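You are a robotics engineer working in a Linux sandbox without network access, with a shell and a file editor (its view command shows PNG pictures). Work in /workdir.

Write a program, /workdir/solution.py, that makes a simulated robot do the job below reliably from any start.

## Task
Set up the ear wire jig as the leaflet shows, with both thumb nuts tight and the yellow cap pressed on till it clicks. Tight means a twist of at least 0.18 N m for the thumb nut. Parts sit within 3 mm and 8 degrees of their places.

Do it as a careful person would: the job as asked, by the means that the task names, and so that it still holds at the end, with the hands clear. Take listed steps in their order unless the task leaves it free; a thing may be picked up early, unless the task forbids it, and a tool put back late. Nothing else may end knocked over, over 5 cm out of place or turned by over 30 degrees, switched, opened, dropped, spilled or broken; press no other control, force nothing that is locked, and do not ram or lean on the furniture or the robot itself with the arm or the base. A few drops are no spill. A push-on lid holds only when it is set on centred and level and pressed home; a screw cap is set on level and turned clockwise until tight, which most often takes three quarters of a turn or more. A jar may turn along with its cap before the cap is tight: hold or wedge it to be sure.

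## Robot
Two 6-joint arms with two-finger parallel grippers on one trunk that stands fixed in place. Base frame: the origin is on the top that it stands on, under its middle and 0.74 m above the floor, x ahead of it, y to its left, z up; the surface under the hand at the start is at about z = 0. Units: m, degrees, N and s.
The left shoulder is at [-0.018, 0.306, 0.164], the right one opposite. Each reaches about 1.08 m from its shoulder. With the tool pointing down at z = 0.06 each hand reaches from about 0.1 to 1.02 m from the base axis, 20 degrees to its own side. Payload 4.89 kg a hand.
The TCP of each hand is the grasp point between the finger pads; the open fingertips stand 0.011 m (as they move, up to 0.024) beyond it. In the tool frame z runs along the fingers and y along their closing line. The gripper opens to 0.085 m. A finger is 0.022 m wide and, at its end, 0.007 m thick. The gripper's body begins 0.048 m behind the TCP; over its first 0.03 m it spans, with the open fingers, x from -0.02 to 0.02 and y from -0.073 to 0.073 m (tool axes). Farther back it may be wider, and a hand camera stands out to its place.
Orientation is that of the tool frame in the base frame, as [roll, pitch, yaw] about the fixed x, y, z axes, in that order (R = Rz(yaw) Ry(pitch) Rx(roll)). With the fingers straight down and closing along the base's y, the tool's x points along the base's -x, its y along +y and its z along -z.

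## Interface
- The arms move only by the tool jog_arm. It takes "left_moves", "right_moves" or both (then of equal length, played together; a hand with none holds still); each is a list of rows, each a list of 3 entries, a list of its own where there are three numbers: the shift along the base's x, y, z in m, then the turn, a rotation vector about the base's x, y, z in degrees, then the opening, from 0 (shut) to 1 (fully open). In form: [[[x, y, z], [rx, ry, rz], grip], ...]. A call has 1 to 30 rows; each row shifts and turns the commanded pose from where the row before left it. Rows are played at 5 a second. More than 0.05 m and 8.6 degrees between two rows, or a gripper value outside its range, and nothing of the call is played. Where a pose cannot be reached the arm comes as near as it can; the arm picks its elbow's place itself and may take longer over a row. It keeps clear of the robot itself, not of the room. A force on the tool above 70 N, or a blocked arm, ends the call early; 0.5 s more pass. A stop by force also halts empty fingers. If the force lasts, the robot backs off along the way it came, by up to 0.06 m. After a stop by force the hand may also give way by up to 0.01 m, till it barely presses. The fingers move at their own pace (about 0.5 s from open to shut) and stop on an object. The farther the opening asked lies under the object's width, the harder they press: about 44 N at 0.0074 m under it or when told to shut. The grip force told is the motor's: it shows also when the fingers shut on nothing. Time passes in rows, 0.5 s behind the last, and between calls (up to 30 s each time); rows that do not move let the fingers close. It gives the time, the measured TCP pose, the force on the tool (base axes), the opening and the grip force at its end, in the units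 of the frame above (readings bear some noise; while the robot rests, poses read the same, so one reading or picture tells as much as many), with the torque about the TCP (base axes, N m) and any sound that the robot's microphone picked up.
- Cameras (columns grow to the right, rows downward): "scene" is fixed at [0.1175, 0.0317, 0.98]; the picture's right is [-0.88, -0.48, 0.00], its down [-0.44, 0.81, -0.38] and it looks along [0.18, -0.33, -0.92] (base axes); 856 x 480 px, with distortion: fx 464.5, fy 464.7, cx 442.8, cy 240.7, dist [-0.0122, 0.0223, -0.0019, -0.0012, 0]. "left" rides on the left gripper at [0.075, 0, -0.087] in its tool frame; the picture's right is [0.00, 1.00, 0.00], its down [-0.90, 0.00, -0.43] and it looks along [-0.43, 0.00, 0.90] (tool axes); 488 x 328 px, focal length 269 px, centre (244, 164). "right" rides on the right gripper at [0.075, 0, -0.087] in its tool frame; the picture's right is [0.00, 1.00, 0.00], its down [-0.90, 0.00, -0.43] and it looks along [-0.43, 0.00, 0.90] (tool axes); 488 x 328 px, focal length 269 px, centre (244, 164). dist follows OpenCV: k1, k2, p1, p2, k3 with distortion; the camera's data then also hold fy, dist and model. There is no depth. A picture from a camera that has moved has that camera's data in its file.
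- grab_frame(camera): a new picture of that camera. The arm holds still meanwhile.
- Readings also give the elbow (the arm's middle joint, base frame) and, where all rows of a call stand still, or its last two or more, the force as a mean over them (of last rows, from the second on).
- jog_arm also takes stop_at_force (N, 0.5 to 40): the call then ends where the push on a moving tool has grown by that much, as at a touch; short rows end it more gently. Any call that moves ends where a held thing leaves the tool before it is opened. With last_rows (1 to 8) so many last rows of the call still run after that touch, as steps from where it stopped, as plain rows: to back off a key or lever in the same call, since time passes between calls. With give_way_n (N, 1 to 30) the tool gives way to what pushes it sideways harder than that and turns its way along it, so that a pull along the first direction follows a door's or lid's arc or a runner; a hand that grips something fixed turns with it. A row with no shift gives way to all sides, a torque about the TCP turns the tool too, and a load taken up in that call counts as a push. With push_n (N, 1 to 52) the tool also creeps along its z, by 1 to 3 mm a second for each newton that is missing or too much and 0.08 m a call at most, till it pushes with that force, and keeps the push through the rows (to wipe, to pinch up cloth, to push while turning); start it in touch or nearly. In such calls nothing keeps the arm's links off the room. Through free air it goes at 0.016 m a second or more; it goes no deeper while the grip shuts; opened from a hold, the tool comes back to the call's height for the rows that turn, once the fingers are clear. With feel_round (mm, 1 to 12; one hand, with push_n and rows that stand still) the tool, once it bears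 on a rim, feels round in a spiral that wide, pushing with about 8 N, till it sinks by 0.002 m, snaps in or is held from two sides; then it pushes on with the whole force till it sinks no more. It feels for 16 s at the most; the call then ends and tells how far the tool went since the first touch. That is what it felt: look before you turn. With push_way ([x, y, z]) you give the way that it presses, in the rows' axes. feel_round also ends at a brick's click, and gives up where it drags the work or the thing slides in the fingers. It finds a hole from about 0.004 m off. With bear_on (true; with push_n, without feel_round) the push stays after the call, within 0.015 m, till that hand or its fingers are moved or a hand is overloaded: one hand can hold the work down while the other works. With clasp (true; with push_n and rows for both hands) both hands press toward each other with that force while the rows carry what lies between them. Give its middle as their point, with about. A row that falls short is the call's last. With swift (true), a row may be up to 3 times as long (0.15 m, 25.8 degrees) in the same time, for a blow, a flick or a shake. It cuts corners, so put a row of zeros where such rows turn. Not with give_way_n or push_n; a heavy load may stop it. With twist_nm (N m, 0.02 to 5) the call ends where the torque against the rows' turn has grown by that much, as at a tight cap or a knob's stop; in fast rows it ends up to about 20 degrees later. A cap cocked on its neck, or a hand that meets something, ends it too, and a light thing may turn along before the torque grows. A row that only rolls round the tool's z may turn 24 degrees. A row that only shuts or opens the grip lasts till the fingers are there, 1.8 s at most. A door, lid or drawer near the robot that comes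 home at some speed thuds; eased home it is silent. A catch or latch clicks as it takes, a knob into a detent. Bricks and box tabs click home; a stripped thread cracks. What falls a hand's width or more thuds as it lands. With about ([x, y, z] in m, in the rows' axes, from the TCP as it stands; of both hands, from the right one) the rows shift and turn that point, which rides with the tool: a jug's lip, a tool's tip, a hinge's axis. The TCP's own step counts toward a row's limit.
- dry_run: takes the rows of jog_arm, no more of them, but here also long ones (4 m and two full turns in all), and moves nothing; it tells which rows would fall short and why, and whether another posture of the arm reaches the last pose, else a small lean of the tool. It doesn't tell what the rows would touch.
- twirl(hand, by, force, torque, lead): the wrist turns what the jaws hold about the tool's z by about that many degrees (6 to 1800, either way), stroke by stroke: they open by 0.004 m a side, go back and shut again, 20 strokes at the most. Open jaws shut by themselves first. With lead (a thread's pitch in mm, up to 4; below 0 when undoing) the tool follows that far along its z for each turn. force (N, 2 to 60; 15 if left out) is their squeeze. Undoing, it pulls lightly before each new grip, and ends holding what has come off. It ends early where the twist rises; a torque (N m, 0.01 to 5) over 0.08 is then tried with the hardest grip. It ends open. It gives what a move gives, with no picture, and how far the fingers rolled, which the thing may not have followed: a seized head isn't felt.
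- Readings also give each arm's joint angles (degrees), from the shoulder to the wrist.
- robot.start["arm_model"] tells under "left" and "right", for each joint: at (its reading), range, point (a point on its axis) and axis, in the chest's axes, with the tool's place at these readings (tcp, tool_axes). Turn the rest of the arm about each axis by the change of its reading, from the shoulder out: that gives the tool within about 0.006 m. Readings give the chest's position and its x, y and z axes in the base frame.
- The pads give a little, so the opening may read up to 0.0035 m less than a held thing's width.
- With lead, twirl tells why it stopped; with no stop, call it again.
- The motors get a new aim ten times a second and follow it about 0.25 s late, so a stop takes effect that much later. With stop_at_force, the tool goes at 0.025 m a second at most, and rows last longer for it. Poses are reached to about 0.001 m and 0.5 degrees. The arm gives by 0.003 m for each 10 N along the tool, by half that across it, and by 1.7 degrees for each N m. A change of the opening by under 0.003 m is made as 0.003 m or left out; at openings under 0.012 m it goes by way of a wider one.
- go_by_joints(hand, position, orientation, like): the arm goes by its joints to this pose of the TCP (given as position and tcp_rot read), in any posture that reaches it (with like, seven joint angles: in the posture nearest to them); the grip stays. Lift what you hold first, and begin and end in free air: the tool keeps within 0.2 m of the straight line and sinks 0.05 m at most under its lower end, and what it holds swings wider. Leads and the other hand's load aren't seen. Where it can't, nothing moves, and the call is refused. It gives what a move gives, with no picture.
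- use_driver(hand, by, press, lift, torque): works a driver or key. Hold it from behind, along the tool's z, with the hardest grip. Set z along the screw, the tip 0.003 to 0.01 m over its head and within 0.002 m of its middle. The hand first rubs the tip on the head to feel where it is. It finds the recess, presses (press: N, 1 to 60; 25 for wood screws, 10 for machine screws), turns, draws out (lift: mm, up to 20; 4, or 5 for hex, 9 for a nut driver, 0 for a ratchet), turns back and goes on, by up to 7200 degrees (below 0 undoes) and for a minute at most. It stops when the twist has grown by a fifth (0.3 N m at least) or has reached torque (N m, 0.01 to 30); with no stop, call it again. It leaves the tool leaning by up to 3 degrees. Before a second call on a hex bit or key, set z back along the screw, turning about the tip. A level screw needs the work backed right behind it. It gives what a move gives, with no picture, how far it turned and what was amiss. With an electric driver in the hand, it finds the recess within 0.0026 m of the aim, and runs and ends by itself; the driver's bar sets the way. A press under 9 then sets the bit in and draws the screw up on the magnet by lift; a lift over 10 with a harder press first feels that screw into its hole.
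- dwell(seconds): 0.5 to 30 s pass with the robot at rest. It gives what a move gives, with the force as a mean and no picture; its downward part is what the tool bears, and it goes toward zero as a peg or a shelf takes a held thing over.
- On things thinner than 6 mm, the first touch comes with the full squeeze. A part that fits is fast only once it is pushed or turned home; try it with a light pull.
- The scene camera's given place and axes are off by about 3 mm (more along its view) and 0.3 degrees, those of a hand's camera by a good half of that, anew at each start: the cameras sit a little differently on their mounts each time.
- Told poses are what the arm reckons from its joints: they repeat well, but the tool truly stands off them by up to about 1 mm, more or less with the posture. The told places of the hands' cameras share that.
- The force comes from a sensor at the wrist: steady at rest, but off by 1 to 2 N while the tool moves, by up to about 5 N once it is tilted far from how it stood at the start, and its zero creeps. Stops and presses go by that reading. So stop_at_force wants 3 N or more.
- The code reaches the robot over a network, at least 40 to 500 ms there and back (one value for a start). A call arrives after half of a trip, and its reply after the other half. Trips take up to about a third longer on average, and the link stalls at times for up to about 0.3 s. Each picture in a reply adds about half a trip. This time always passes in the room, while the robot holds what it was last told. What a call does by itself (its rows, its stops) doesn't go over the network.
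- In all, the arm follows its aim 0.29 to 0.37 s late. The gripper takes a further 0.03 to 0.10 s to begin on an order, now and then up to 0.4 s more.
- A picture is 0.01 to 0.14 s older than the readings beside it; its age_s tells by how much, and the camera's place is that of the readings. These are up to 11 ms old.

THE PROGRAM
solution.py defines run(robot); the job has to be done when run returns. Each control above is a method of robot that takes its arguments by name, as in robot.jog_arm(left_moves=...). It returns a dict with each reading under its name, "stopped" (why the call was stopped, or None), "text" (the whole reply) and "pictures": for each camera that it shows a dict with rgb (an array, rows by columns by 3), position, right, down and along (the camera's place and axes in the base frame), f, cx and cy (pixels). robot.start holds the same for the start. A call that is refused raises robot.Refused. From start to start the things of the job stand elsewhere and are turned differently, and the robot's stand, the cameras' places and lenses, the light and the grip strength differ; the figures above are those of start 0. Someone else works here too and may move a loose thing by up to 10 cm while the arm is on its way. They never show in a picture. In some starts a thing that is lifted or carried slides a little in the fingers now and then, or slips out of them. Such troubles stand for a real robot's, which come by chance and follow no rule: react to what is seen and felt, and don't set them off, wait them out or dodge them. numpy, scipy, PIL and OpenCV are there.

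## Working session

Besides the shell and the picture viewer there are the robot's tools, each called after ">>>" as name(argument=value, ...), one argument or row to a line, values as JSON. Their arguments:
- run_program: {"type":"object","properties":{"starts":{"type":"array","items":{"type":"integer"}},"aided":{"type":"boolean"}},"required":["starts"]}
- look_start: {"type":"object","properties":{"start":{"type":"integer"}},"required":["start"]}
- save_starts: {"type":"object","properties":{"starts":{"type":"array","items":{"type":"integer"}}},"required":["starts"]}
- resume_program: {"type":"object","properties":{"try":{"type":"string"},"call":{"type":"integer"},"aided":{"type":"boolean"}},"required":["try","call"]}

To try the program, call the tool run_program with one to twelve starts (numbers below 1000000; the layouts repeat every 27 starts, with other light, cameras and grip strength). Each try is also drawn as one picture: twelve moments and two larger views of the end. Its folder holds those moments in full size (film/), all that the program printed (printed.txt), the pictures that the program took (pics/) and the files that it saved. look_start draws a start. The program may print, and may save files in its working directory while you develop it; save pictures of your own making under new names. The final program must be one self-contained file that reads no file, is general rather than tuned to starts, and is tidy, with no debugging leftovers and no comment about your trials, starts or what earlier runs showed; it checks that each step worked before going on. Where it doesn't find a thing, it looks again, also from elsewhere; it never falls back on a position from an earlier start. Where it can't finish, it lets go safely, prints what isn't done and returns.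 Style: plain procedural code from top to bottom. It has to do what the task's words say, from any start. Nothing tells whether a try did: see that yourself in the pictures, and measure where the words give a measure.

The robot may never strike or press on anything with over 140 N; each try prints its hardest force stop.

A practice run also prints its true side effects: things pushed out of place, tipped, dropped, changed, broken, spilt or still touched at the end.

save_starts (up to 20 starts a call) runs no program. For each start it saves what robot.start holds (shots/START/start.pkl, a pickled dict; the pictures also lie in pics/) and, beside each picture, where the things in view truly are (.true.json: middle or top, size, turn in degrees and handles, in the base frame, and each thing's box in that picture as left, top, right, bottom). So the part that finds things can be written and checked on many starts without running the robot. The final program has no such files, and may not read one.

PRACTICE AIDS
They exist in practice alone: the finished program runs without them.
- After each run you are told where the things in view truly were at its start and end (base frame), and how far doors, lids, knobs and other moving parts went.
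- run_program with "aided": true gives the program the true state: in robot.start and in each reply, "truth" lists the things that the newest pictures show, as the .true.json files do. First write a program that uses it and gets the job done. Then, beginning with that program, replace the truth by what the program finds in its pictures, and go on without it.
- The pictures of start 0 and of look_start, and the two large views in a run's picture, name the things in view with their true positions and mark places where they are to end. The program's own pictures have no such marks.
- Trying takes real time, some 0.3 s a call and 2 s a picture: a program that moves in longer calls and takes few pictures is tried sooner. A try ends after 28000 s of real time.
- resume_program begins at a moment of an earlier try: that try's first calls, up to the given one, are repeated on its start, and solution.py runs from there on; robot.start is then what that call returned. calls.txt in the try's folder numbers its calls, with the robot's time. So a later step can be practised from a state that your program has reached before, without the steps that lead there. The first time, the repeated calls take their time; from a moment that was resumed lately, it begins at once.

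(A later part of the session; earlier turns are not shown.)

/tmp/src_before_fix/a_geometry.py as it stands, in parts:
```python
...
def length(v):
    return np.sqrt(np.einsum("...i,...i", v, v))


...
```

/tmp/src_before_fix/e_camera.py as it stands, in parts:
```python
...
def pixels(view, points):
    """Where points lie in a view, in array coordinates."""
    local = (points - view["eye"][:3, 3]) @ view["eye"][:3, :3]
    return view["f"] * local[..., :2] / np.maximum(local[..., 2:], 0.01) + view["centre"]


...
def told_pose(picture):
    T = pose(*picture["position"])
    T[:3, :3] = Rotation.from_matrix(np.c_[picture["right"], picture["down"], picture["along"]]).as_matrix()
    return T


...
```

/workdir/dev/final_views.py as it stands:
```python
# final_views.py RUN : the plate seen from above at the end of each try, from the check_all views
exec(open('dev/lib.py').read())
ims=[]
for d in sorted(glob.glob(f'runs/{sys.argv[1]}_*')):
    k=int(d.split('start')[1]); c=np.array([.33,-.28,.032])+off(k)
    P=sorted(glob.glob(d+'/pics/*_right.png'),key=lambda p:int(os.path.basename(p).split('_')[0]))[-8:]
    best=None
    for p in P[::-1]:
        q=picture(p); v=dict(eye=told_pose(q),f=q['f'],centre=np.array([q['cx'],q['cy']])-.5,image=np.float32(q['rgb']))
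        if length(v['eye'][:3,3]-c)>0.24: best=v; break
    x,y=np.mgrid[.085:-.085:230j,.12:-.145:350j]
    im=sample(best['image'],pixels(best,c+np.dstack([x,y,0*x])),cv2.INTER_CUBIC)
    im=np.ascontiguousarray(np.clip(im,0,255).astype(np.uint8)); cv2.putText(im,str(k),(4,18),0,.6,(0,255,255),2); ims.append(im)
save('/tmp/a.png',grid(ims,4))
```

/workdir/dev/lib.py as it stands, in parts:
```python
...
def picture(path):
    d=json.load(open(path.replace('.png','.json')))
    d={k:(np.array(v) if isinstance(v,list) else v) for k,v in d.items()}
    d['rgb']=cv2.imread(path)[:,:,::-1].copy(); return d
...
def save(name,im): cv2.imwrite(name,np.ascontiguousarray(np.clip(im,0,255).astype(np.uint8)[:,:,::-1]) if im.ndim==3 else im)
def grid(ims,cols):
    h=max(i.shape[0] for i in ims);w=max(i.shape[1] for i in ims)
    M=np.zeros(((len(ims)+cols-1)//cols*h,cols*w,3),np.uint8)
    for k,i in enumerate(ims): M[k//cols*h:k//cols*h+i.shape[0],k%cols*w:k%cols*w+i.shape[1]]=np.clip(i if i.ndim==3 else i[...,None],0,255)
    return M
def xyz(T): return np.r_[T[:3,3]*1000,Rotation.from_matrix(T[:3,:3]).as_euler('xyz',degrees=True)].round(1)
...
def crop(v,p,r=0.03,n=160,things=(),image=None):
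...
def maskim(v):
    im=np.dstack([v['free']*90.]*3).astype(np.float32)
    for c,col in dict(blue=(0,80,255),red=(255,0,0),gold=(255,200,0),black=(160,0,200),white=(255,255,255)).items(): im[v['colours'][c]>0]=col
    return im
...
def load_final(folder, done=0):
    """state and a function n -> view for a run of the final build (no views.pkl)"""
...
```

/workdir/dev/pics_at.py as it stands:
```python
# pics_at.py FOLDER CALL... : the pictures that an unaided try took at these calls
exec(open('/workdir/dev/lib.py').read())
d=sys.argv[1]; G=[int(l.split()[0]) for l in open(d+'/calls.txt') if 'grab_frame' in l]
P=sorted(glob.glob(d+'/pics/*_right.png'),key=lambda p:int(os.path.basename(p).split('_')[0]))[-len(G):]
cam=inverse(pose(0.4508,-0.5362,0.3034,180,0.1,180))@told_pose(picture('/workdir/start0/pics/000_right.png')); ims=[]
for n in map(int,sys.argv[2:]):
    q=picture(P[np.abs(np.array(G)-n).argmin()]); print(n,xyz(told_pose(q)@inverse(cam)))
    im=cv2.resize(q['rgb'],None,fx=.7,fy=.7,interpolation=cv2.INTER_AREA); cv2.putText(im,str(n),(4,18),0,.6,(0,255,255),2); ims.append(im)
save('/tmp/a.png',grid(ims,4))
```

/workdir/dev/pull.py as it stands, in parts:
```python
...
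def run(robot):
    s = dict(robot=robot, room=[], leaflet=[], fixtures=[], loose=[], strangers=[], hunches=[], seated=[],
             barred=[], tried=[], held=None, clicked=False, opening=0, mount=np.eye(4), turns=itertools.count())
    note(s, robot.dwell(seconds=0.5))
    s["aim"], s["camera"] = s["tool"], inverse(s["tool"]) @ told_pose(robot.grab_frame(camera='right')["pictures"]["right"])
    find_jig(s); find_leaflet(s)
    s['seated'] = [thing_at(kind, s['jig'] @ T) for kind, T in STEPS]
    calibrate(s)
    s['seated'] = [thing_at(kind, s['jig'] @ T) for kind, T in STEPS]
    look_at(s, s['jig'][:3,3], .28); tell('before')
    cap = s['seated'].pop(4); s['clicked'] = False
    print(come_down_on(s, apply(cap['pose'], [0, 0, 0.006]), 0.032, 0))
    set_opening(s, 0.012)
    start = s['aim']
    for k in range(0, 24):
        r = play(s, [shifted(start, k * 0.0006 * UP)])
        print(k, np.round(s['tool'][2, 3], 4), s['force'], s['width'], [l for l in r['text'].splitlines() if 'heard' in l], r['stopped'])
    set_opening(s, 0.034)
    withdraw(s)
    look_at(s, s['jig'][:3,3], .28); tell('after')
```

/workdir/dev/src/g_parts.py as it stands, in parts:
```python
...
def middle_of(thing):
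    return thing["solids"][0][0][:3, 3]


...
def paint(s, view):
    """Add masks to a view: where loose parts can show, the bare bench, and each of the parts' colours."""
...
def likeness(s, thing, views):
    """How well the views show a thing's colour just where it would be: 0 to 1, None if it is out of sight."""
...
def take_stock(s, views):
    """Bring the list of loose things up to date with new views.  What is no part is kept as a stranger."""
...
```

```bash
cd /workdir && awk '$1>760 && $0 !~ /dry_run/' runs/072_start330/calls.txt | awk '{printf "%s:%s:%s ", $1,int($2),substr($4,1,4)}' | fold -w 220; echo; python dev/final_views.py 072
```

```text
761:1628:jog_ 762:1628:grab 764:1636:jog_ 765:1637:jog_ 766:1637:grab 768:1643:jog_ 769:1643:grab 771:1648:jog_ 772:1648:grab 774:1653:jog_ 775:1653:grab 777:1658:jog_ 778:1658:grab 780:1665:jog_ 781:1665:grab 783:1674:j
og_ 784:1674:grab 786:1680:jog_ 787:1681:jog_ 788:1681:grab 790:1686:jog_ 791:1686:grab 793:1691:jog_ 794:1691:grab 796:1703:jog_ 797:1703:grab 799:1707:jog_ 800:1707:grab 802:1719:jog_ 803:1721:jog_ 804:1721:grab 806:17
26:jog_ 807:1727:grab 809:1752:jog_ 810:1752:grab 812:1754:jog_ 813:1754:grab 815:1757:jog_ 816:1757:grab 818:1759:jog_ 819:1759:grab 821:1762:jog_ 822:1762:grab 824:1765:jog_ 825:1765:grab 827:1768:jog_ 828:1768:grab 83
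0:1770:jog_ 831:1770:grab 833:1773:jog_ 834:1773:grab 836:1776:jog_ 837:1776:grab 839:1810:jog_ 840:1810:grab 842:1815:jog_ 843:1815:grab 845:1822:jog_ 846:1822:grab 848:1828:jog_ 849:1828:grab 851:1856:jog_ 852:1856:gra
b 854:1863:jog_ 855:1864:jog_ 856:1864:grab 858:1879:jog_ 859:1880:jog_ 860:1881:grab 862:1887:jog_ 863:1891:jog_ 864:1891:grab 866:1927:jog_ 867:1928:jog_ 868:1930:jog_ 869:1934:jog_ 871:1936:jog_ 873:1938:jog_ 874:1938
:grab 876:1942:jog_ 877:1942:grab 879:1953:jog_ 880:1953:grab 882:1958:jog_ 883:1958:grab 885:1981:jog_ 886:1981:grab 888:1987:jog_ 889:1987:grab 891:1996:jog_ 892:1996:grab 894:1999:jog_ 895:1999:grab 897:2023:jog_ 898:
2023:grab 900:2028:jog_ 901:2028:grab 903:2035:jog_ 904:2035:grab 906:2039:jog_ 907:2039:grab 909:2048:jog_ 910:2049:grab 912:2053:jog_ 913:2053:grab 915:2059:jog_ 916:2059:grab 918:2062:jog_ 919:2062:grab 921:2070:jog_ 
922:2070:grab 924:2075:jog_ 925:2075:grab 927:2082:jog_ 928:2082:grab 930:2086:jog_ 931:2086:grab 933:2096:jog_ 934:2096:grab 936:2100:jog_ 937:2100:grab 939:2105:jog_ 940:2105:grab 942:2109:jog_ 943:2109:grab 945:2126:j
og_ 946:2126:grab 948:2131:jog_ 949:2131:grab 951:2137:jog_ 952:2137:grab 954:2140:jog_ 955:2141:grab 957:2147:jog_ 958:2147:grab 960:2151:jog_ 961:2151:grab 963:2158:jog_ 964:2158:grab 966:2162:jog_ 967:2162:grab 969:21
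78:jog_ 970:2178:grab 972:2180:jog_ 973:2180:grab 975:2183:jog_ 976:2183:grab 978:2186:jog_ 979:2186:grab 981:2188:jog_ 982:2188:grab 984:2191:jog_ 985:2191:grab 987:2194:jog_ 988:2194:grab 990:2196:jog_ 991:2196:grab 99
3:2199:jog_ 994:2199:grab 996:2201:jog_ 997:2201:grab 999:2218:jog_ 1000:2218:grab 1002:2223:jog_ 1003:2223:grab 1006:2230:jog_ 1007:2230:grab 1008:2231:jog_ 1009:2233:jog_ 1010:2235:jog_ 1011:2237:jog_ 1012:2238:jog_ 10
14:2241:jog_ 1015:2241:grab 1016:2244:jog_ 1017:2244:grab 1018:2246:jog_ 1019:2246:grab 1020:2247:jog_ 1021:2249:jog_ 1022:2250:jog_ 1024:2252:jog_ 1026:2256:jog_ 1027:2256:grab 1029:2260:jog_ 1030:2260:grab 1032:2263:jo
g_ 1033:2267:jog_ 1034:2268:jog_ 1035:2269:jog_ 1036:2270:jog_ 1037:2271:jog_ 1038:2271:jog_ 1039:2272:jog_ 1040:2273:jog_ 1041:2274:jog_ 1042:2275:jog_ 1043:2276:jog_ 1044:2277:jog_ 1045:2279:jog_ 1047:2281:jog_ 1048:22
83:dwel 1050:2287:jog_ Traceback (most recent call last):
  File "/workdir/dev/final_views.py", line 12, in <module>
    im=sample(best['image'],pixels(best,c+np.dstack([x,y,0*x])),cv2.INTER_CUBIC)
              ~~~~^^^^^^^^^
TypeError: 'NoneType' object is not subscriptable
```

View /tmp/a.png

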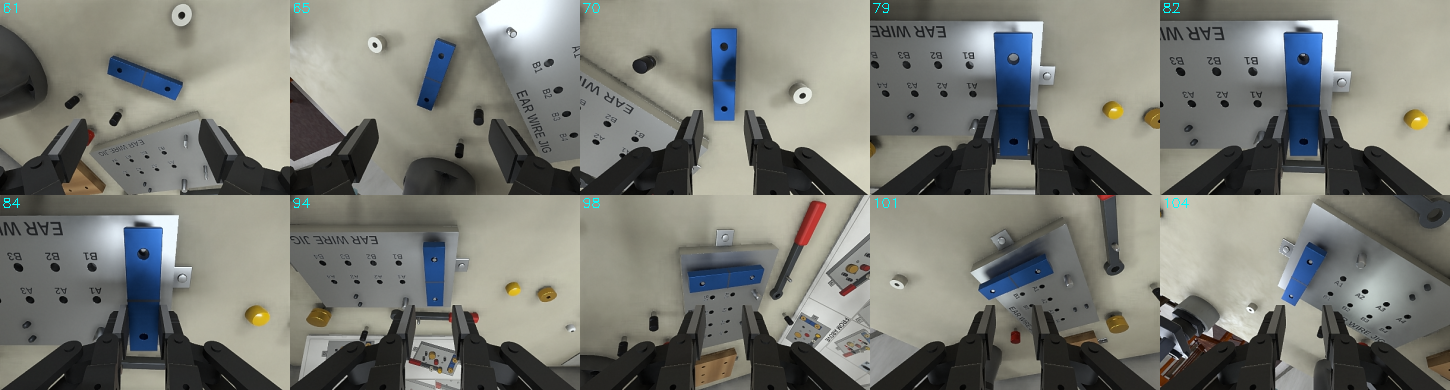

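```bash
cd /workdir && python dev/pics_at.py runs/072_start330 1000 1003 1007 1015 1017 1019 1027 1030 && awk '$1>520 && $1<=760 && $0 !~ /dry_run/' runs/072_start330/calls.txt | awk '{printf "%s:%s:%s ", $1,int($2),substr($4,1,1)}' | fold -w 220
```

```text
1000 [ 320.4 -190.3   98.9 -150.8  -16.7 -159.1]
1003 [ 318.7 -189.5   98.8  150.8  -16.9  -50.6]
1007 [ 298.9 -240.5  104.6  179.9   -9.4  -44.7]
1015 [ 342.8 -340.2  104.1  179.8   -9.9 -119.6]
1017 [ 340.6 -343.7   79.   179.7  -10.4 -120.1]
1019 [ 340.6 -343.6   67.3  179.7  -10.4 -120.1]
1027 [ 372.4 -343.6  111.9  160.8   16.2  -59.5]
1030 [ 374.7 -387.   101.6  146.1    3.1 -145.1]
522:1078:j 523:1078:g 525:1081:j 526:1081:g 528:1083:j 529:1083:g 531:1086:j 532:1086:g 534:1102:j 535:1103:g 537:1108:j 538:1108:g 540:1111:j 541:1111:g 543:1114:j 544:1114:g 546:1117:j 547:1117:g 549:1121:j 550:1121:g 
552:1135:j 553:1135:g 555:1140:j 556:1140:g 558:1167:j 559:1167:g 561:1174:j 562:1175:j 563:1175:g 565:1191:j 566:1193:j 567:1193:g 569:1200:j 570:1203:j 571:1203:g 573:1236:j 574:1236:g 576:1240:j 577:1240:g 579:1246:j 
580:1246:g 582:1250:j 583:1250:g 585:1258:j 586:1258:g 588:1263:j 589:1263:g 591:1272:j 592:1272:g 594:1278:j 595:1278:g 597:1297:j 598:1297:g 600:1301:j 601:1301:g 603:1309:j 604:1309:g 606:1313:j 607:1313:g 609:1326:j 
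610:1326:g 612:1330:j 613:1330:g 615:1337:j 616:1338:j 617:1338:g 619:1342:j 620:1342:g 622:1348:j 623:1348:g 625:1352:j 626:1352:g 628:1357:j 629:1358:g 631:1361:j 632:1361:g 634:1379:j 635:1379:g 637:1384:j 638:1384:g 
641:1390:j 642:1390:g 643:1391:j 644:1393:j 645:1394:j 646:1396:j 647:1398:j 649:1399:j 650:1399:g 651:1402:j 652:1402:g 653:1404:j 654:1404:g 655:1405:j 656:1407:j 657:1408:j 659:1410:j 661:1412:j 662:1412:g 664:1416:j 
665:1416:g 667:1419:j 668:1419:g 670:1423:j 671:1423:g 673:1427:j 674:1427:g 676:1431:j 677:1431:g 679:1434:j 680:1434:g 682:1440:j 683:1440:g 685:1442:j 686:1442:g 688:1446:j 689:1446:g 691:1452:j 692:1452:g 694:1455:j 
695:1456:g 697:1458:j 698:1458:g 700:1462:j 701:1463:g 703:1465:j 704:1465:g 706:1472:j 707:1473:j 708:1473:g 710:1477:j 711:1478:g 713:1483:j 714:1483:g 716:1491:j 717:1491:g 719:1497:j 720:1497:g 722:1523:j 723:1523:g 
725:1526:j 726:1526:g 728:1538:j 729:1538:g 731:1540:j 732:1540:g 734:1574:j 735:1574:g 737:1578:j 738:1578:g 740:1581:j 741:1581:g 743:1584:j 744:1584:g 746:1589:j 747:1589:g 749:1595:j 750:1595:g 752:1602:j 753:1602:g 
755:1606:j 756:1606:g 758:1623:j 759:1623:g 
```

View /tmp/a.png

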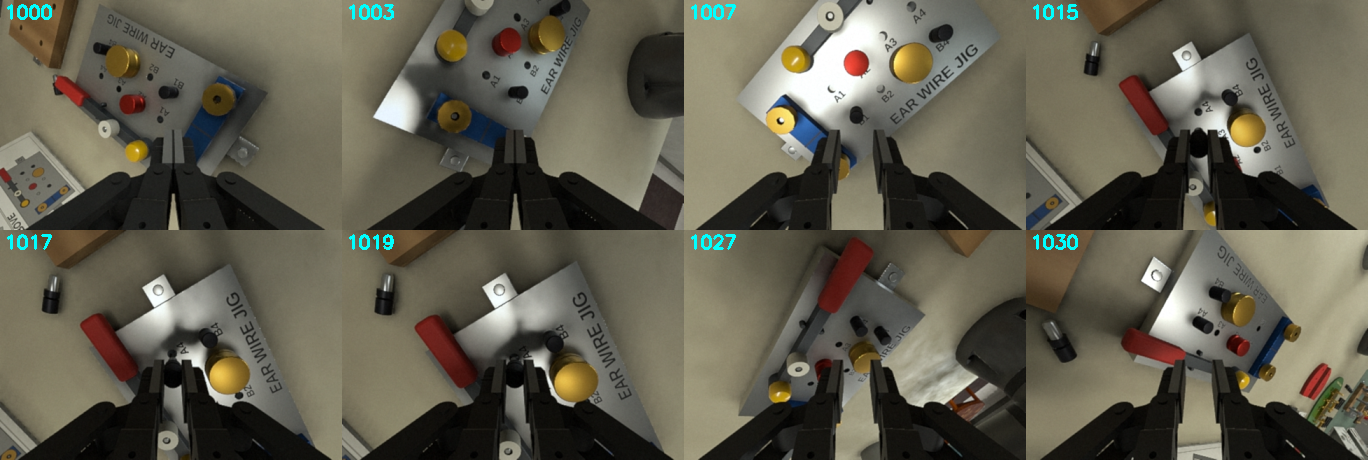

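```bash
cd /workdir && cat dev/src/f_jig.py
cat > /tmp/t1.py <<'E'
exec(open('/workdir/dev/lib.py').read())
d='/workdir/runs/072_start330'
s,view,N=load_final(d,9)
G=[int(l.split()[0]) for l in open(d+'/calls.txt') if 'grab_frame' in l]
M=dict(zip(G,N[-len(G):]))
p=np.array([.404,-.446,.006]); ims=[]
print('leaflet',[xyz(x[0]) for x in s['leaflet']])
for g in G:
    if g<380: continue
    q=picture(f'{d}/pics/{M[g]:03d}_right.png'); v=dict(eye=told_pose(q),f=q['f'],centre=np.array([q['cx'],q['cy']])-.5,image=np.float32(q['rgb']))
    c=pixels(v,p)
    if 15<c[0]<473 and 15<c[1]<250:
        im=crop(v,p,0.04,110); cv2.putText(im,f"{g} {length(v['eye'][:3,3]-p):.2f}",(2,12),0,.4,(0,255,255),1); cv2.putText(im,f"{int(c[0])},{int(c[1])}",(2,105),0,.4,(0,255,255),1); ims.append(im)
save('/tmp/a.png',grid(ims[:65],13)); print(len(ims))
E
python /tmp/t1.py
```

```text
# ---------------------------------------------------------------- finding the jig and its leaflet

LEVEL = np.array([0.01, 0.01, 0, 0, 0, 0.1])


def plate_edges(eye):
    """The rim of the plate's top and the rims of its holes."""
    points, tangents = outline([PLATE], [(x, y, 4.2, 20) for x, y in HOLES.values()], eye, 0.006)
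    top = points[:, 2] > PLATE_TOP - 1e-6
    return points[top], tangents[top]


def match_plate(view):
    """The jig's pose that suits a view best, and how well: the plate's rim and holes seen from above."""
    grain, half = 0.002, 70
    x, y = np.mgrid[-0.02:0.8:grain, -1.1:0.3:grain]
    at = pixels(view, np.dstack([x, y, 0 * x + PLATE_TOP]))
    above = np.log(sample(view["image"], at, cv2.INTER_LINEAR) + 10)
    shown = cv2.erode(sample(view["open"], at), np.ones((11, 11)))
    rims = np.minimum(length(np.dstack([cv2.Sobel(above, -1, 1, 0), cv2.Sobel(above, -1, 0, 1)])), 0.6) * shown
    pits = np.minimum(cv2.morphologyEx(above.mean(2), cv2.MORPH_BLACKHAT, np.ones((7, 7))), 0.6) * shown
    x, y = np.mgrid[-half:half + 1, -half:half + 1] * grain
    best = 0, np.eye(4)
    for yaw in range(-30, 31, 2):
        spots = apply(pose(yaw=-yaw), np.dstack([x, y, 0 * x]))[..., :2]
        beyond = (np.abs(spots) - PLATE[1][:2]).max(2)
        off_hole = np.min([length(spots - np.array(hole) * MM) for hole in HOLES.values()], 0)
        score = 0
        for image, on, off in ((rims, np.abs(beyond) < 0.002, np.abs(beyond + 0.006) < 0.002),
                               (pits, off_hole < 0.004, np.abs(off_hole - 0.008) < 0.002)):
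            score = score + cv2.filter2D(image, -1, np.float32(on / on.sum() - off / off.sum()))
        row, column = np.unravel_index(score.argmax(), score.shape)
        if score.max() > best[0]:
            best = score.max(), pose(row * grain - 0.02, column * grain - 1.1, yaw=yaw)
    return fit([view], plate_edges, best[1], LEVEL + [0, 0, 0.003, 0, 0, 0], (3, 2, 1.5))[::2]


def set_jig(s, T):
    s["jig"] = T
    s["room"] = placed(T, [BENCH] + WALLS)
    s["fixtures"] = placed(T, [PLATE, RACK] + POSTS + LUGS)


def clear_the_stage(s):
    """Lift both hands, and put the left one aside."""
    now = s["robot"].dwell(seconds=0.5)
    left = pose(*now["left_position"], *now["left_tcp_rot"])
    high = pose(0.42, left[1, 3], 0.42) @ DOWN
    way = [left] + straight(left, high, 0.04) + straight(high, pose(0.42, 0.5, 0.42) @ DOWN, 0.045)
    for first in range(0, len(way) - 1, 30):
        if s["robot"].jog_arm(left_moves=rows_through(way[first:first + 31], FULLY_OPEN))["stopped"]:
            raise Trouble("the left arm could not be put aside")
    move(s, straight(s["aim"], shifted(s["aim"], max(0, 0.42 - s["aim"][2, 3]) * UP), 0.03))


def find_jig(s):
    """Look for the plate from high up, from one place after another."""
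    for x, y in ((0.33, -0.42), (0.3, -0.25), (0.3, -0.55), (0.3, -0.05)):
        if travel(s, pose(x, y, 0.4, pitch=12) @ DOWN):
            T, support = match_plate(snap(s))
            if support > 0.55:
                return set_jig(s, shifted(T, -T[2, 3] * UP))
    raise Trouble("the jig's plate was not found")


def best_mount(views, jig):
    """The camera's offset on its mount and the jig's pose that suit the views best, of fits from many guesses."""
    fits = []
    for x, y, right, down in sorted(itertools.product((0, -0.004, 0.004), repeat=4), key=np.linalg.norm):
        guess = pose(right, down)
        T, mount, support = fit([dict(view, eye=view["told"] @ guess) for view in views], plate_edges,
                                shifted(jig, [x, y, 0]), LEVEL + [0, 0, 0.0002, 0, 0, 0], (8, 6, 4, 3, 2, 1.5, 1.5),
                                placed(jig, POSTS), [0.003] * 3 + [0.006] * 3)
        fits.append((support, guess @ mount, T))
        if support > 0.9:
            break
    support, mount, T = max(fits, key=lambda each: each[0])
    if support < 0.6:
        raise Trouble("the plate does not look like the jig's")
    return mount, T


def calibrate(s):
    """Find how the camera sits on its mount, from views of the plate with the hand turned all ways."""
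    middle = apply(s["jig"], [0, 0, PLATE_TOP])
    views = [look_at(s, middle, away, lean, yaw=yaw) for away, lean, yaw in
             ((0.24, 15, -150), (0.2, 15, -80), (0.27, 0, -10), (0.2, 15, 50), (0.24, 15, 120))]
    s["mount"], T = best_mount(views, s["jig"])
    set_jig(s, T)
    return [dict(view, eye=view["told"] @ s["mount"]) for view in views]


def leaflet_edges(eye):
    points, tangents = outline([LEAFLET], [], eye, 0.02)
    return points[points[:, 2] > -1e-6], tangents[points[:, 2] > -1e-6]


def find_leaflet(s):
    """Find where the leaflet leans, by its being whiter than what is round it."""
    view = look_at(s, apply(s["jig"], [0.22, 0, 0.07]), 0.42, 40, side=180, yaw=0)
    white = np.log(cv2.morphologyEx(view["image"][..., 2], cv2.MORPH_CLOSE, np.ones((5, 5))) + 10)
    points, tangents = leaflet_edges(UP)
    inward = np.cross(UP, tangents)
    inward *= np.sign(((LEAFLET[0][:3, 3] - points) * inward).sum(1))[:, None]
    shifts = apply(s["jig"], np.mgrid[0.1:0.3:0.005, -0.18:0.18:0.007, 0:1].reshape(3, -1).T)
    best = -np.inf, None
    for yaw in range(-30, 31, 2):
        T = pose(pitch=-LEAFLET_LEAN, yaw=yaw)
        at = [pixels(view, shifts[:, None] + apply(T, points + side * inward)) for side in (0.009, -0.009)]
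        step = np.clip(sample(white, at[0]) - sample(white, at[1]), -0.15, 0.15)
        scores = (step * sample(view["open"], at[0]) * sample(view["open"], at[1])).sum(1)
        if scores.max() > best[0]:
            best = scores.max(), shifted(T, shifts[scores.argmax()])
    T = fit([view], leaflet_edges, best[1], LEVEL / 2, (4, 3, 2))[0]
    s["leaflet"] = placed(T, [LEAFLET_ROOM]) + placed(T @ pose(pitch=LEAFLET_LEAN), [LEAFLET_STAND])
    return view


leaflet [array([ 599.6, -275. ,  129.9,   -0. ,  -61.5,    1.4]), array([ 655.9, -273.7,   60. ,    0. ,    0. ,    1.4])]
75
```

View /tmp/a.png

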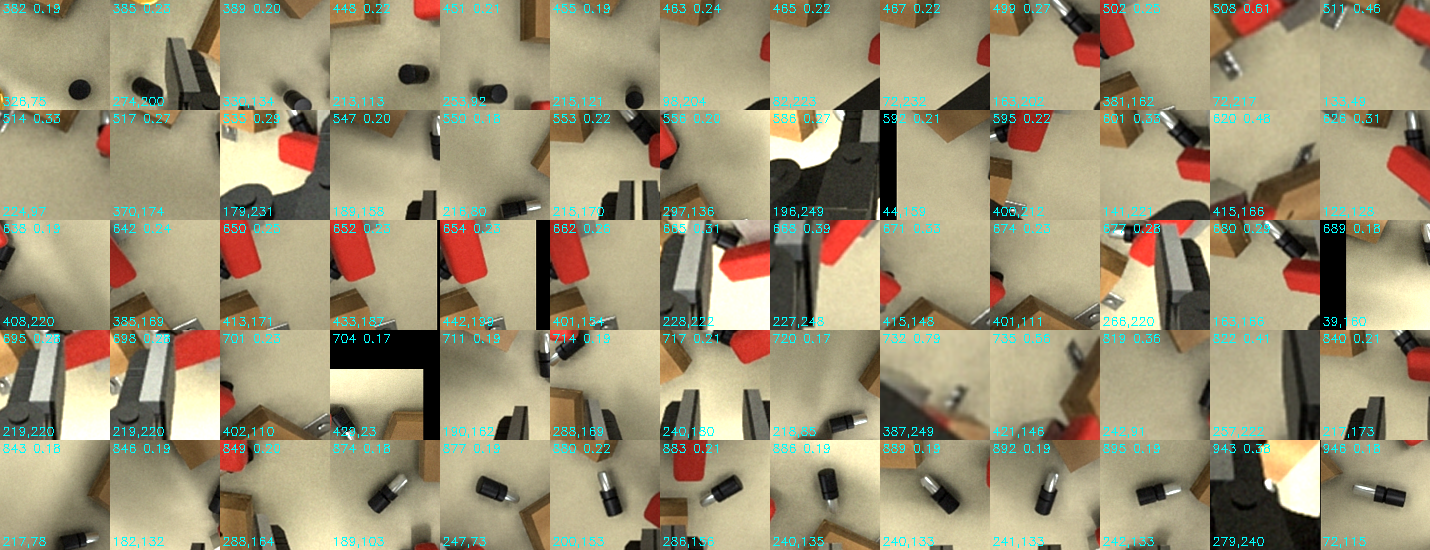

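```bash
cd /workdir && cat > /tmp/h330.py <<'E'
exec(open('/workdir/dev/lib.py').read())
def load(d,done):
    s,view,N=load_final(d,done)
    G=[int(l.split()[0]) for l in open(d+'/calls.txt') if 'grab_frame' in l]
    M=dict(zip(G,N[-len(G):]))
    def V(g):
        v=view(M[g]); paint(s,v); v['n']=g; return v
    return s,V,G
E
cp /tmp/h330.py dev/calls.py
cat > /tmp/t2.py <<'E'
exec(open('/workdir/dev/calls.py').read())
s,V,G=load('/workdir/runs/072_start330',9)
p=np.array([.404,-.446,.006]); ims=[]
vs=[V(g) for g in (874,877,880,883,886,889,892,895)]
for some in (vs[:2],vs[:4],vs[4:6],vs[4:]):
    s['loose']=[]; s['hunches']=[]; take_stock(s,some)
    print([(t['kind'],xyz(t['pose']),round(t['score'],2),round(t.get('support',0),2),likeness(s,t,some)) for t in s['loose']+s['hunches'] if length(middle_of(t)-p)<.04])
th=[t for t in s['loose']+s['hunches'] if length(middle_of(t)-p)<.04]
for v in vs: ims.append(crop(v,p,0.03,180,th))
for v in vs: ims.append(crop(v,p,0.03,180,image=maskim(v)))
for v in vs: ims.append(crop(v,p,0.03,180))
save('/tmp/a.png',grid(ims,8))
E
python /tmp/t2.py
```

```text
[('stop peg', array([ 392.5, -458.1,    6.2,   -7.2,   90. ,   36.8]), np.float64(0.75), np.float64(0.65), np.float64(0.8558934499681775)), ('nylon roller', array([ 404.7, -453. ,    9.9,    4.9,   90. , -150.7]), np.float64(0.32), np.float64(0.26), np.float64(0.3983144085465451)), ('nylon roller', array([ 390.7, -427.6,    9.9,   21.8,   90. ,    0. ]), np.float64(0.31), np.float64(0.2), np.float64(0.4812576745122394)), ('nylon roller', array([ 392.2, -430.6,   -0. ,    0. ,    0. ,    0. ]), np.float64(0.25), np.float64(0.12), np.float64(0.5159963080810115))]
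[('stop peg', array([ 392.6, -458. ,    6.2,   -4.8,   90. ,   39.1]), np.float64(0.79), np.float64(0.72), np.float64(0.8590213986639795)), ('nylon roller', array([ 391.6, -458.7,    9.9,  -14.8,   90. ,    0. ]), np.float64(0.13), 0, np.float64(0.2624497528887235)), ('nylon roller', array([ 395.6, -426.3,   -0. ,   -0. ,    0. ,    0. ]), np.float64(0.24), np.float64(0.14), np.float64(0.4333901157243138)), ('nylon roller', array([ 391.9, -430.6,    0. ,    0. ,    0. ,   -0. ]), np.float64(0.25), np.float64(0.14), np.float64(0.464530711717859)), ('stop peg', array([ 348.7, -444.8,    6.3,   34.6,   90. ,    0. ]), np.float64(0.13), 0, np.float64(0.2661524588137022)), ('nylon roller', array([ 388.2, -432.8,   -0. ,    0. ,    0. ,    0. ]), np.float64(0.24), np.float64(0.12), np.float64(0.4551918874956919))]
[('stop peg', array([ 392.5, -457.5,    6.2, -177.1,   90. , -134.3]), np.float64(0.72), np.float64(0.69), np.float64(0.7379395185087277)), ('nylon roller', array([ 385.3, -419.9,    9.9,  178.3,   90. ,  147.9]), np.float64(0.26), np.float64(0.12), np.float64(0.6014229291215826)), ('nylon roller', array([ 380.9, -436.2,    0. ,    0. ,    0. ,    0. ]), np.float64(0.13), 0, np.float64(0.2524959538865891)), ('nylon roller', array([ 435. , -446. ,    9.9, -142.5,   90. ,    0. ]), np.float64(0.14), 0, np.float64(0.27674288027896893))]
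[('stop peg', array([ 392.6, -457.9,    6. , -177.4,   90. , -133.6]), np.float64(0.75), np.float64(0.72), np.float64(0.7719436146532261)), ('nylon roller', array([ 395. , -427.3,    0. ,    0. ,   -0. ,   -0. ]), np.float64(0.23), np.float64(0.12), np.float64(0.43802856218921443)), ('nylon roller', array([ 381.4, -435.9,    0. ,   -0. ,    0. ,   -0. ]), np.float64(0.14), np.float64(0.06), np.float64(0.3285193801384364)), ('nylon roller', array([ 394.1, -431.5,   -0. ,    0. ,    0. ,    0. ]), np.float64(0.2), 0, np.float64(0.4206258299173058)), ('nylon roller', array([ 394.4, -437.1,    0. ,    0. ,   -0. ,    0. ]), np.float64(0.22), np.float64(0.14), np.float64(0.36769088247584825)), ('nylon roller', array([ 428.9, -443.7,    9.9, -142.5,   90. ,    0. ]), np.float64(0.08), 0, np.float64(0.15501906634891555))]
```

View /tmp/a.png

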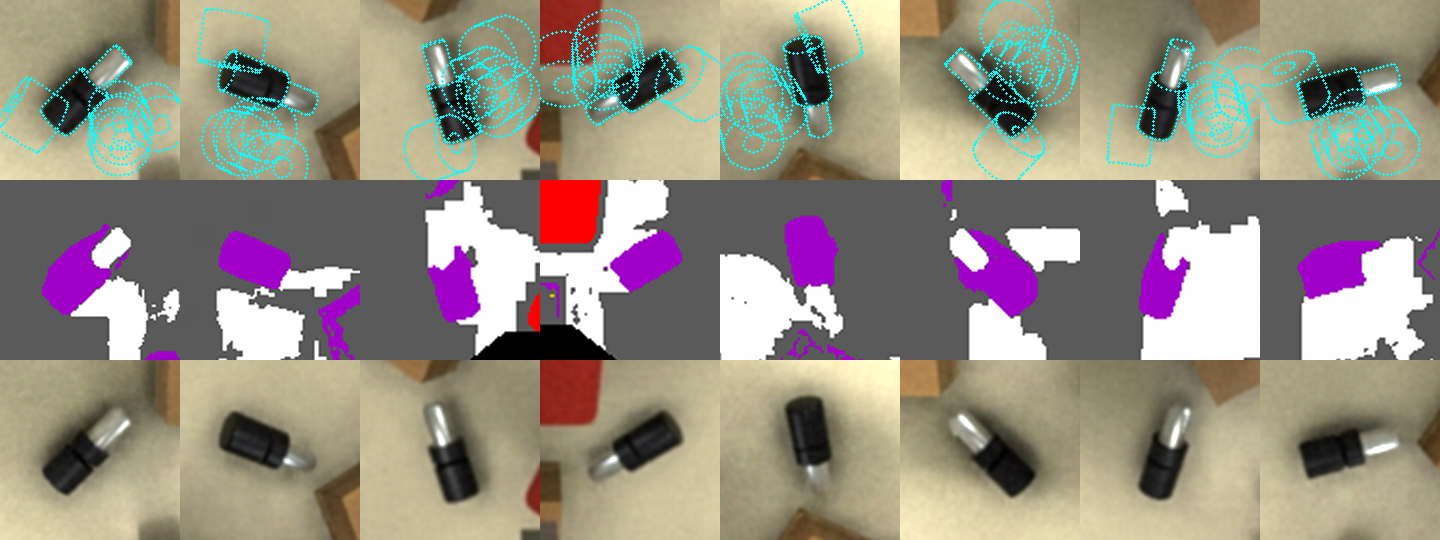

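```bash
cd /workdir && awk '$1>200 && $1<=420 && $0 !~ /dry_run/' runs/072_start339/calls.txt | awk '{printf "%s:%s:%s ", $1,int($2),substr($4,1,1)}' | fold -w 220; echo; tail -1 runs/072_start339/calls.txt
cat > /tmp/t3.py <<'E'
exec(open('/workdir/dev/calls.py').read())
d='/workdir/runs/072_start339'
s,V,G=load(d,3)
ims=[]
for g in G[-6:]:
    v=V(g); im=np.ascontiguousarray(np.clip(v['image'],0,255).astype(np.uint8)); cv2.putText(im,str(g),(4,18),0,.6,(0,255,255),2); ims.append(im); print(g,xyz(v['tool']))
save('/tmp/a.png',grid(ims,3))
E
python /tmp/t3.py
```

```text
201:591:t 202:593:j 204:595:j 206:598:j 207:602:j 208:669:t 209:670:j 211:672:j 213:675:j 214:679:j 215:745:t 216:746:j 218:748:j 220:751:j 221:755:j 222:812:t 223:813:j 225:815:j 227:818:j 228:822:j 229:823:d 230:824:j 
231:826:j 232:827:d 233:828:d 234:829:d 235:830:d 236:835:j 237:836:j 239:838:j 241:840:j 242:840:g 244:844:j 245:844:g 247:847:j 248:847:g 250:851:j 251:852:g 254:861:j 255:861:g 256:862:j 257:865:j 258:866:j 259:868:j 
260:869:j 262:871:j 263:874:d 265:876:j 266:876:g 268:880:j 269:880:g 271:890:j 272:890:g 274:894:j 275:894:g 277:897:j 278:897:g 280:900:j 281:900:g 283:903:j 284:903:g 286:906:j 287:906:g 289:909:j 290:909:g 292:912:j 
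293:912:g 295:915:j 296:915:g 298:917:j 299:917:g 301:937:j 302:937:g 304:941:j 305:941:g 307:944:j 308:944:g 310:947:j 311:947:g 313:950:j 314:950:g 316:956:j 317:956:g 319:968:j 320:969:g 322:973:j 323:973:g 326:1005:j
 327:1005:g 328:1006:j 329:1009:j 330:1011:d 332:1013:j 334:1018:j 335:1018:g 337:1022:j 338:1022:g 340:1025:j 341:1025:g 343:1032:j 344:1033:j 345:1033:g 347:1037:j 348:1037:g 350:1040:j 351:1040:g 353:1050:j 354:1050:g
 356:1054:j 357:1054:g 360:1064:j 361:1064:g 362:1065:j 363:1068:j 364:1069:j 365:1071:j 366:1072:j 368:1077:j 369:1078:j 370:1081:j 371:1082:j 372:1084:j 374:1086:j 376:1091:j 377:1091:g 379:1095:j 380:1095:g 382:1103:j
 383:1103:g 385:1107:j 386:1107:g 388:1134:j 389:1134:g 391:1137:j 392:1137:g 394:1144:j 395:1144:g 397:1147:j 398:1147:g 401:1176:j 402:1176:g 403:1178:j 404:1180:j 405:1183:d 407:1185:j 409:1189:j 410:1189:g 412:1193:j
 413:1193:g 415:1196:j 416:1197:g 418:1203:j 419:1204:j 420:1205:g 
1883 4647.5 s jog_arm
1860 [ 260.7 -419.8  224.3  151.5  -30.4 -167.6]
1863 [ 196.6 -225.4  248.6  165.3  -25.7  155.5]
1866 [181.4 -60.3 245.5 170.8 -31.8 124. ]
1869 [ 358.1 -346.2  148.4  155.8   -3.9   34.9]
1872 [ 359.9 -373.2  156.1 -166.4    5.8 -151.7]
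1876 [ 413.1 -364.2   86.6  178.9  -10.4 -177.4]
```

View /tmp/a.png

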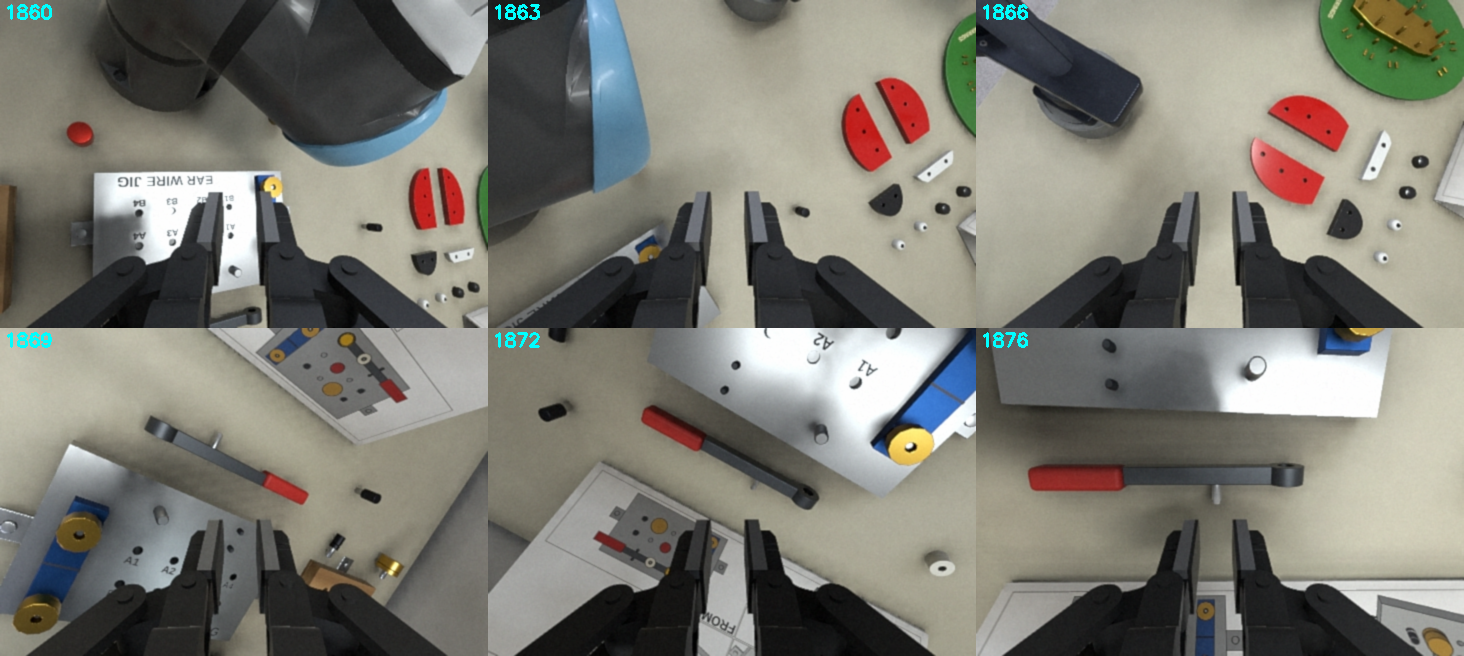

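```bash
cd /workdir && cat > /tmp/t4.py <<'E'
exec(open('/workdir/dev/calls.py').read())
d='/workdir/runs/072_start339'
s,V,G=load(d,3)
C=[l.split() for l in open(d+'/calls.txt')]; name={int(c[0]):c[3] for c in C}
takes=[g for g in G if g>250 and name.get(g+1)=='jog_arm']
ims=[]
for g in takes:
    v=V(g); print(g,xyz(v['tool']),[name[g+i][:3] for i in range(1,7)])
    im=cv2.resize(np.clip(v['image'],0,255).astype(np.uint8),None,fx=.7,fy=.7,interpolation=cv2.INTER_AREA); cv2.putText(im,str(g),(4,18),0,.6,(0,255,255),2); ims.append(im)
save('/tmp/a.png',grid(ims[:16],4))
E
python /tmp/t4.py
```

```text
255 [ 391.9 -362.8   82.2  179.9    0.2  -93.1] ['jog', 'jog', 'jog', 'jog', 'jog', 'dry']
327 [ 410.7 -363.    86.8  178.7   -8.2 -177.4] ['jog', 'jog', 'dwe', 'dry', 'jog', 'dry']
361 [ 436.6 -456.6   91.5  179.9   -0.1   30.3] ['jog', 'jog', 'jog', 'jog', 'jog', 'dry']
402 [ 410.9 -363.7   87.3  178.8   -8.6 -177.6] ['jog', 'jog', 'dwe', 'dry', 'jog', 'dry']
502 [ 411.2 -363.5   87.2  178.9   -8.6 -177.5] ['jog', 'jog', 'dwe', 'dry', 'jog', 'dry']
754 [ 411.3 -363.5   87.7  178.9   -8.6 -177.7] ['jog', 'jog', 'dwe', 'dry', 'jog', 'dry']
975 [ 411.7 -363.7   87.7  179.1   -8.4 -177.6] ['jog', 'jog', 'dwe', 'dry', 'jog', 'dry']
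1213 [ 412.1 -364.    87.8  178.9   -8.4 -177.4] ['jog', 'jog', 'dwe', 'dry', 'jog', 'dry']
1434 [ 411.6 -363.5   87.6  178.9   -8.7 -177.4] ['jog', 'jog', 'dwe', 'dry', 'jog', 'dry']
1655 [ 413.  -363.7   86.7  178.9  -10.3 -177.5] ['jog', 'jog', 'dwe', 'dry', 'jog', 'dry']
1876 [ 413.1 -364.2   86.6  178.9  -10.4 -177.4] ['jog', 'jog', 'dwe', 'dry', 'jog', 'dry']
```

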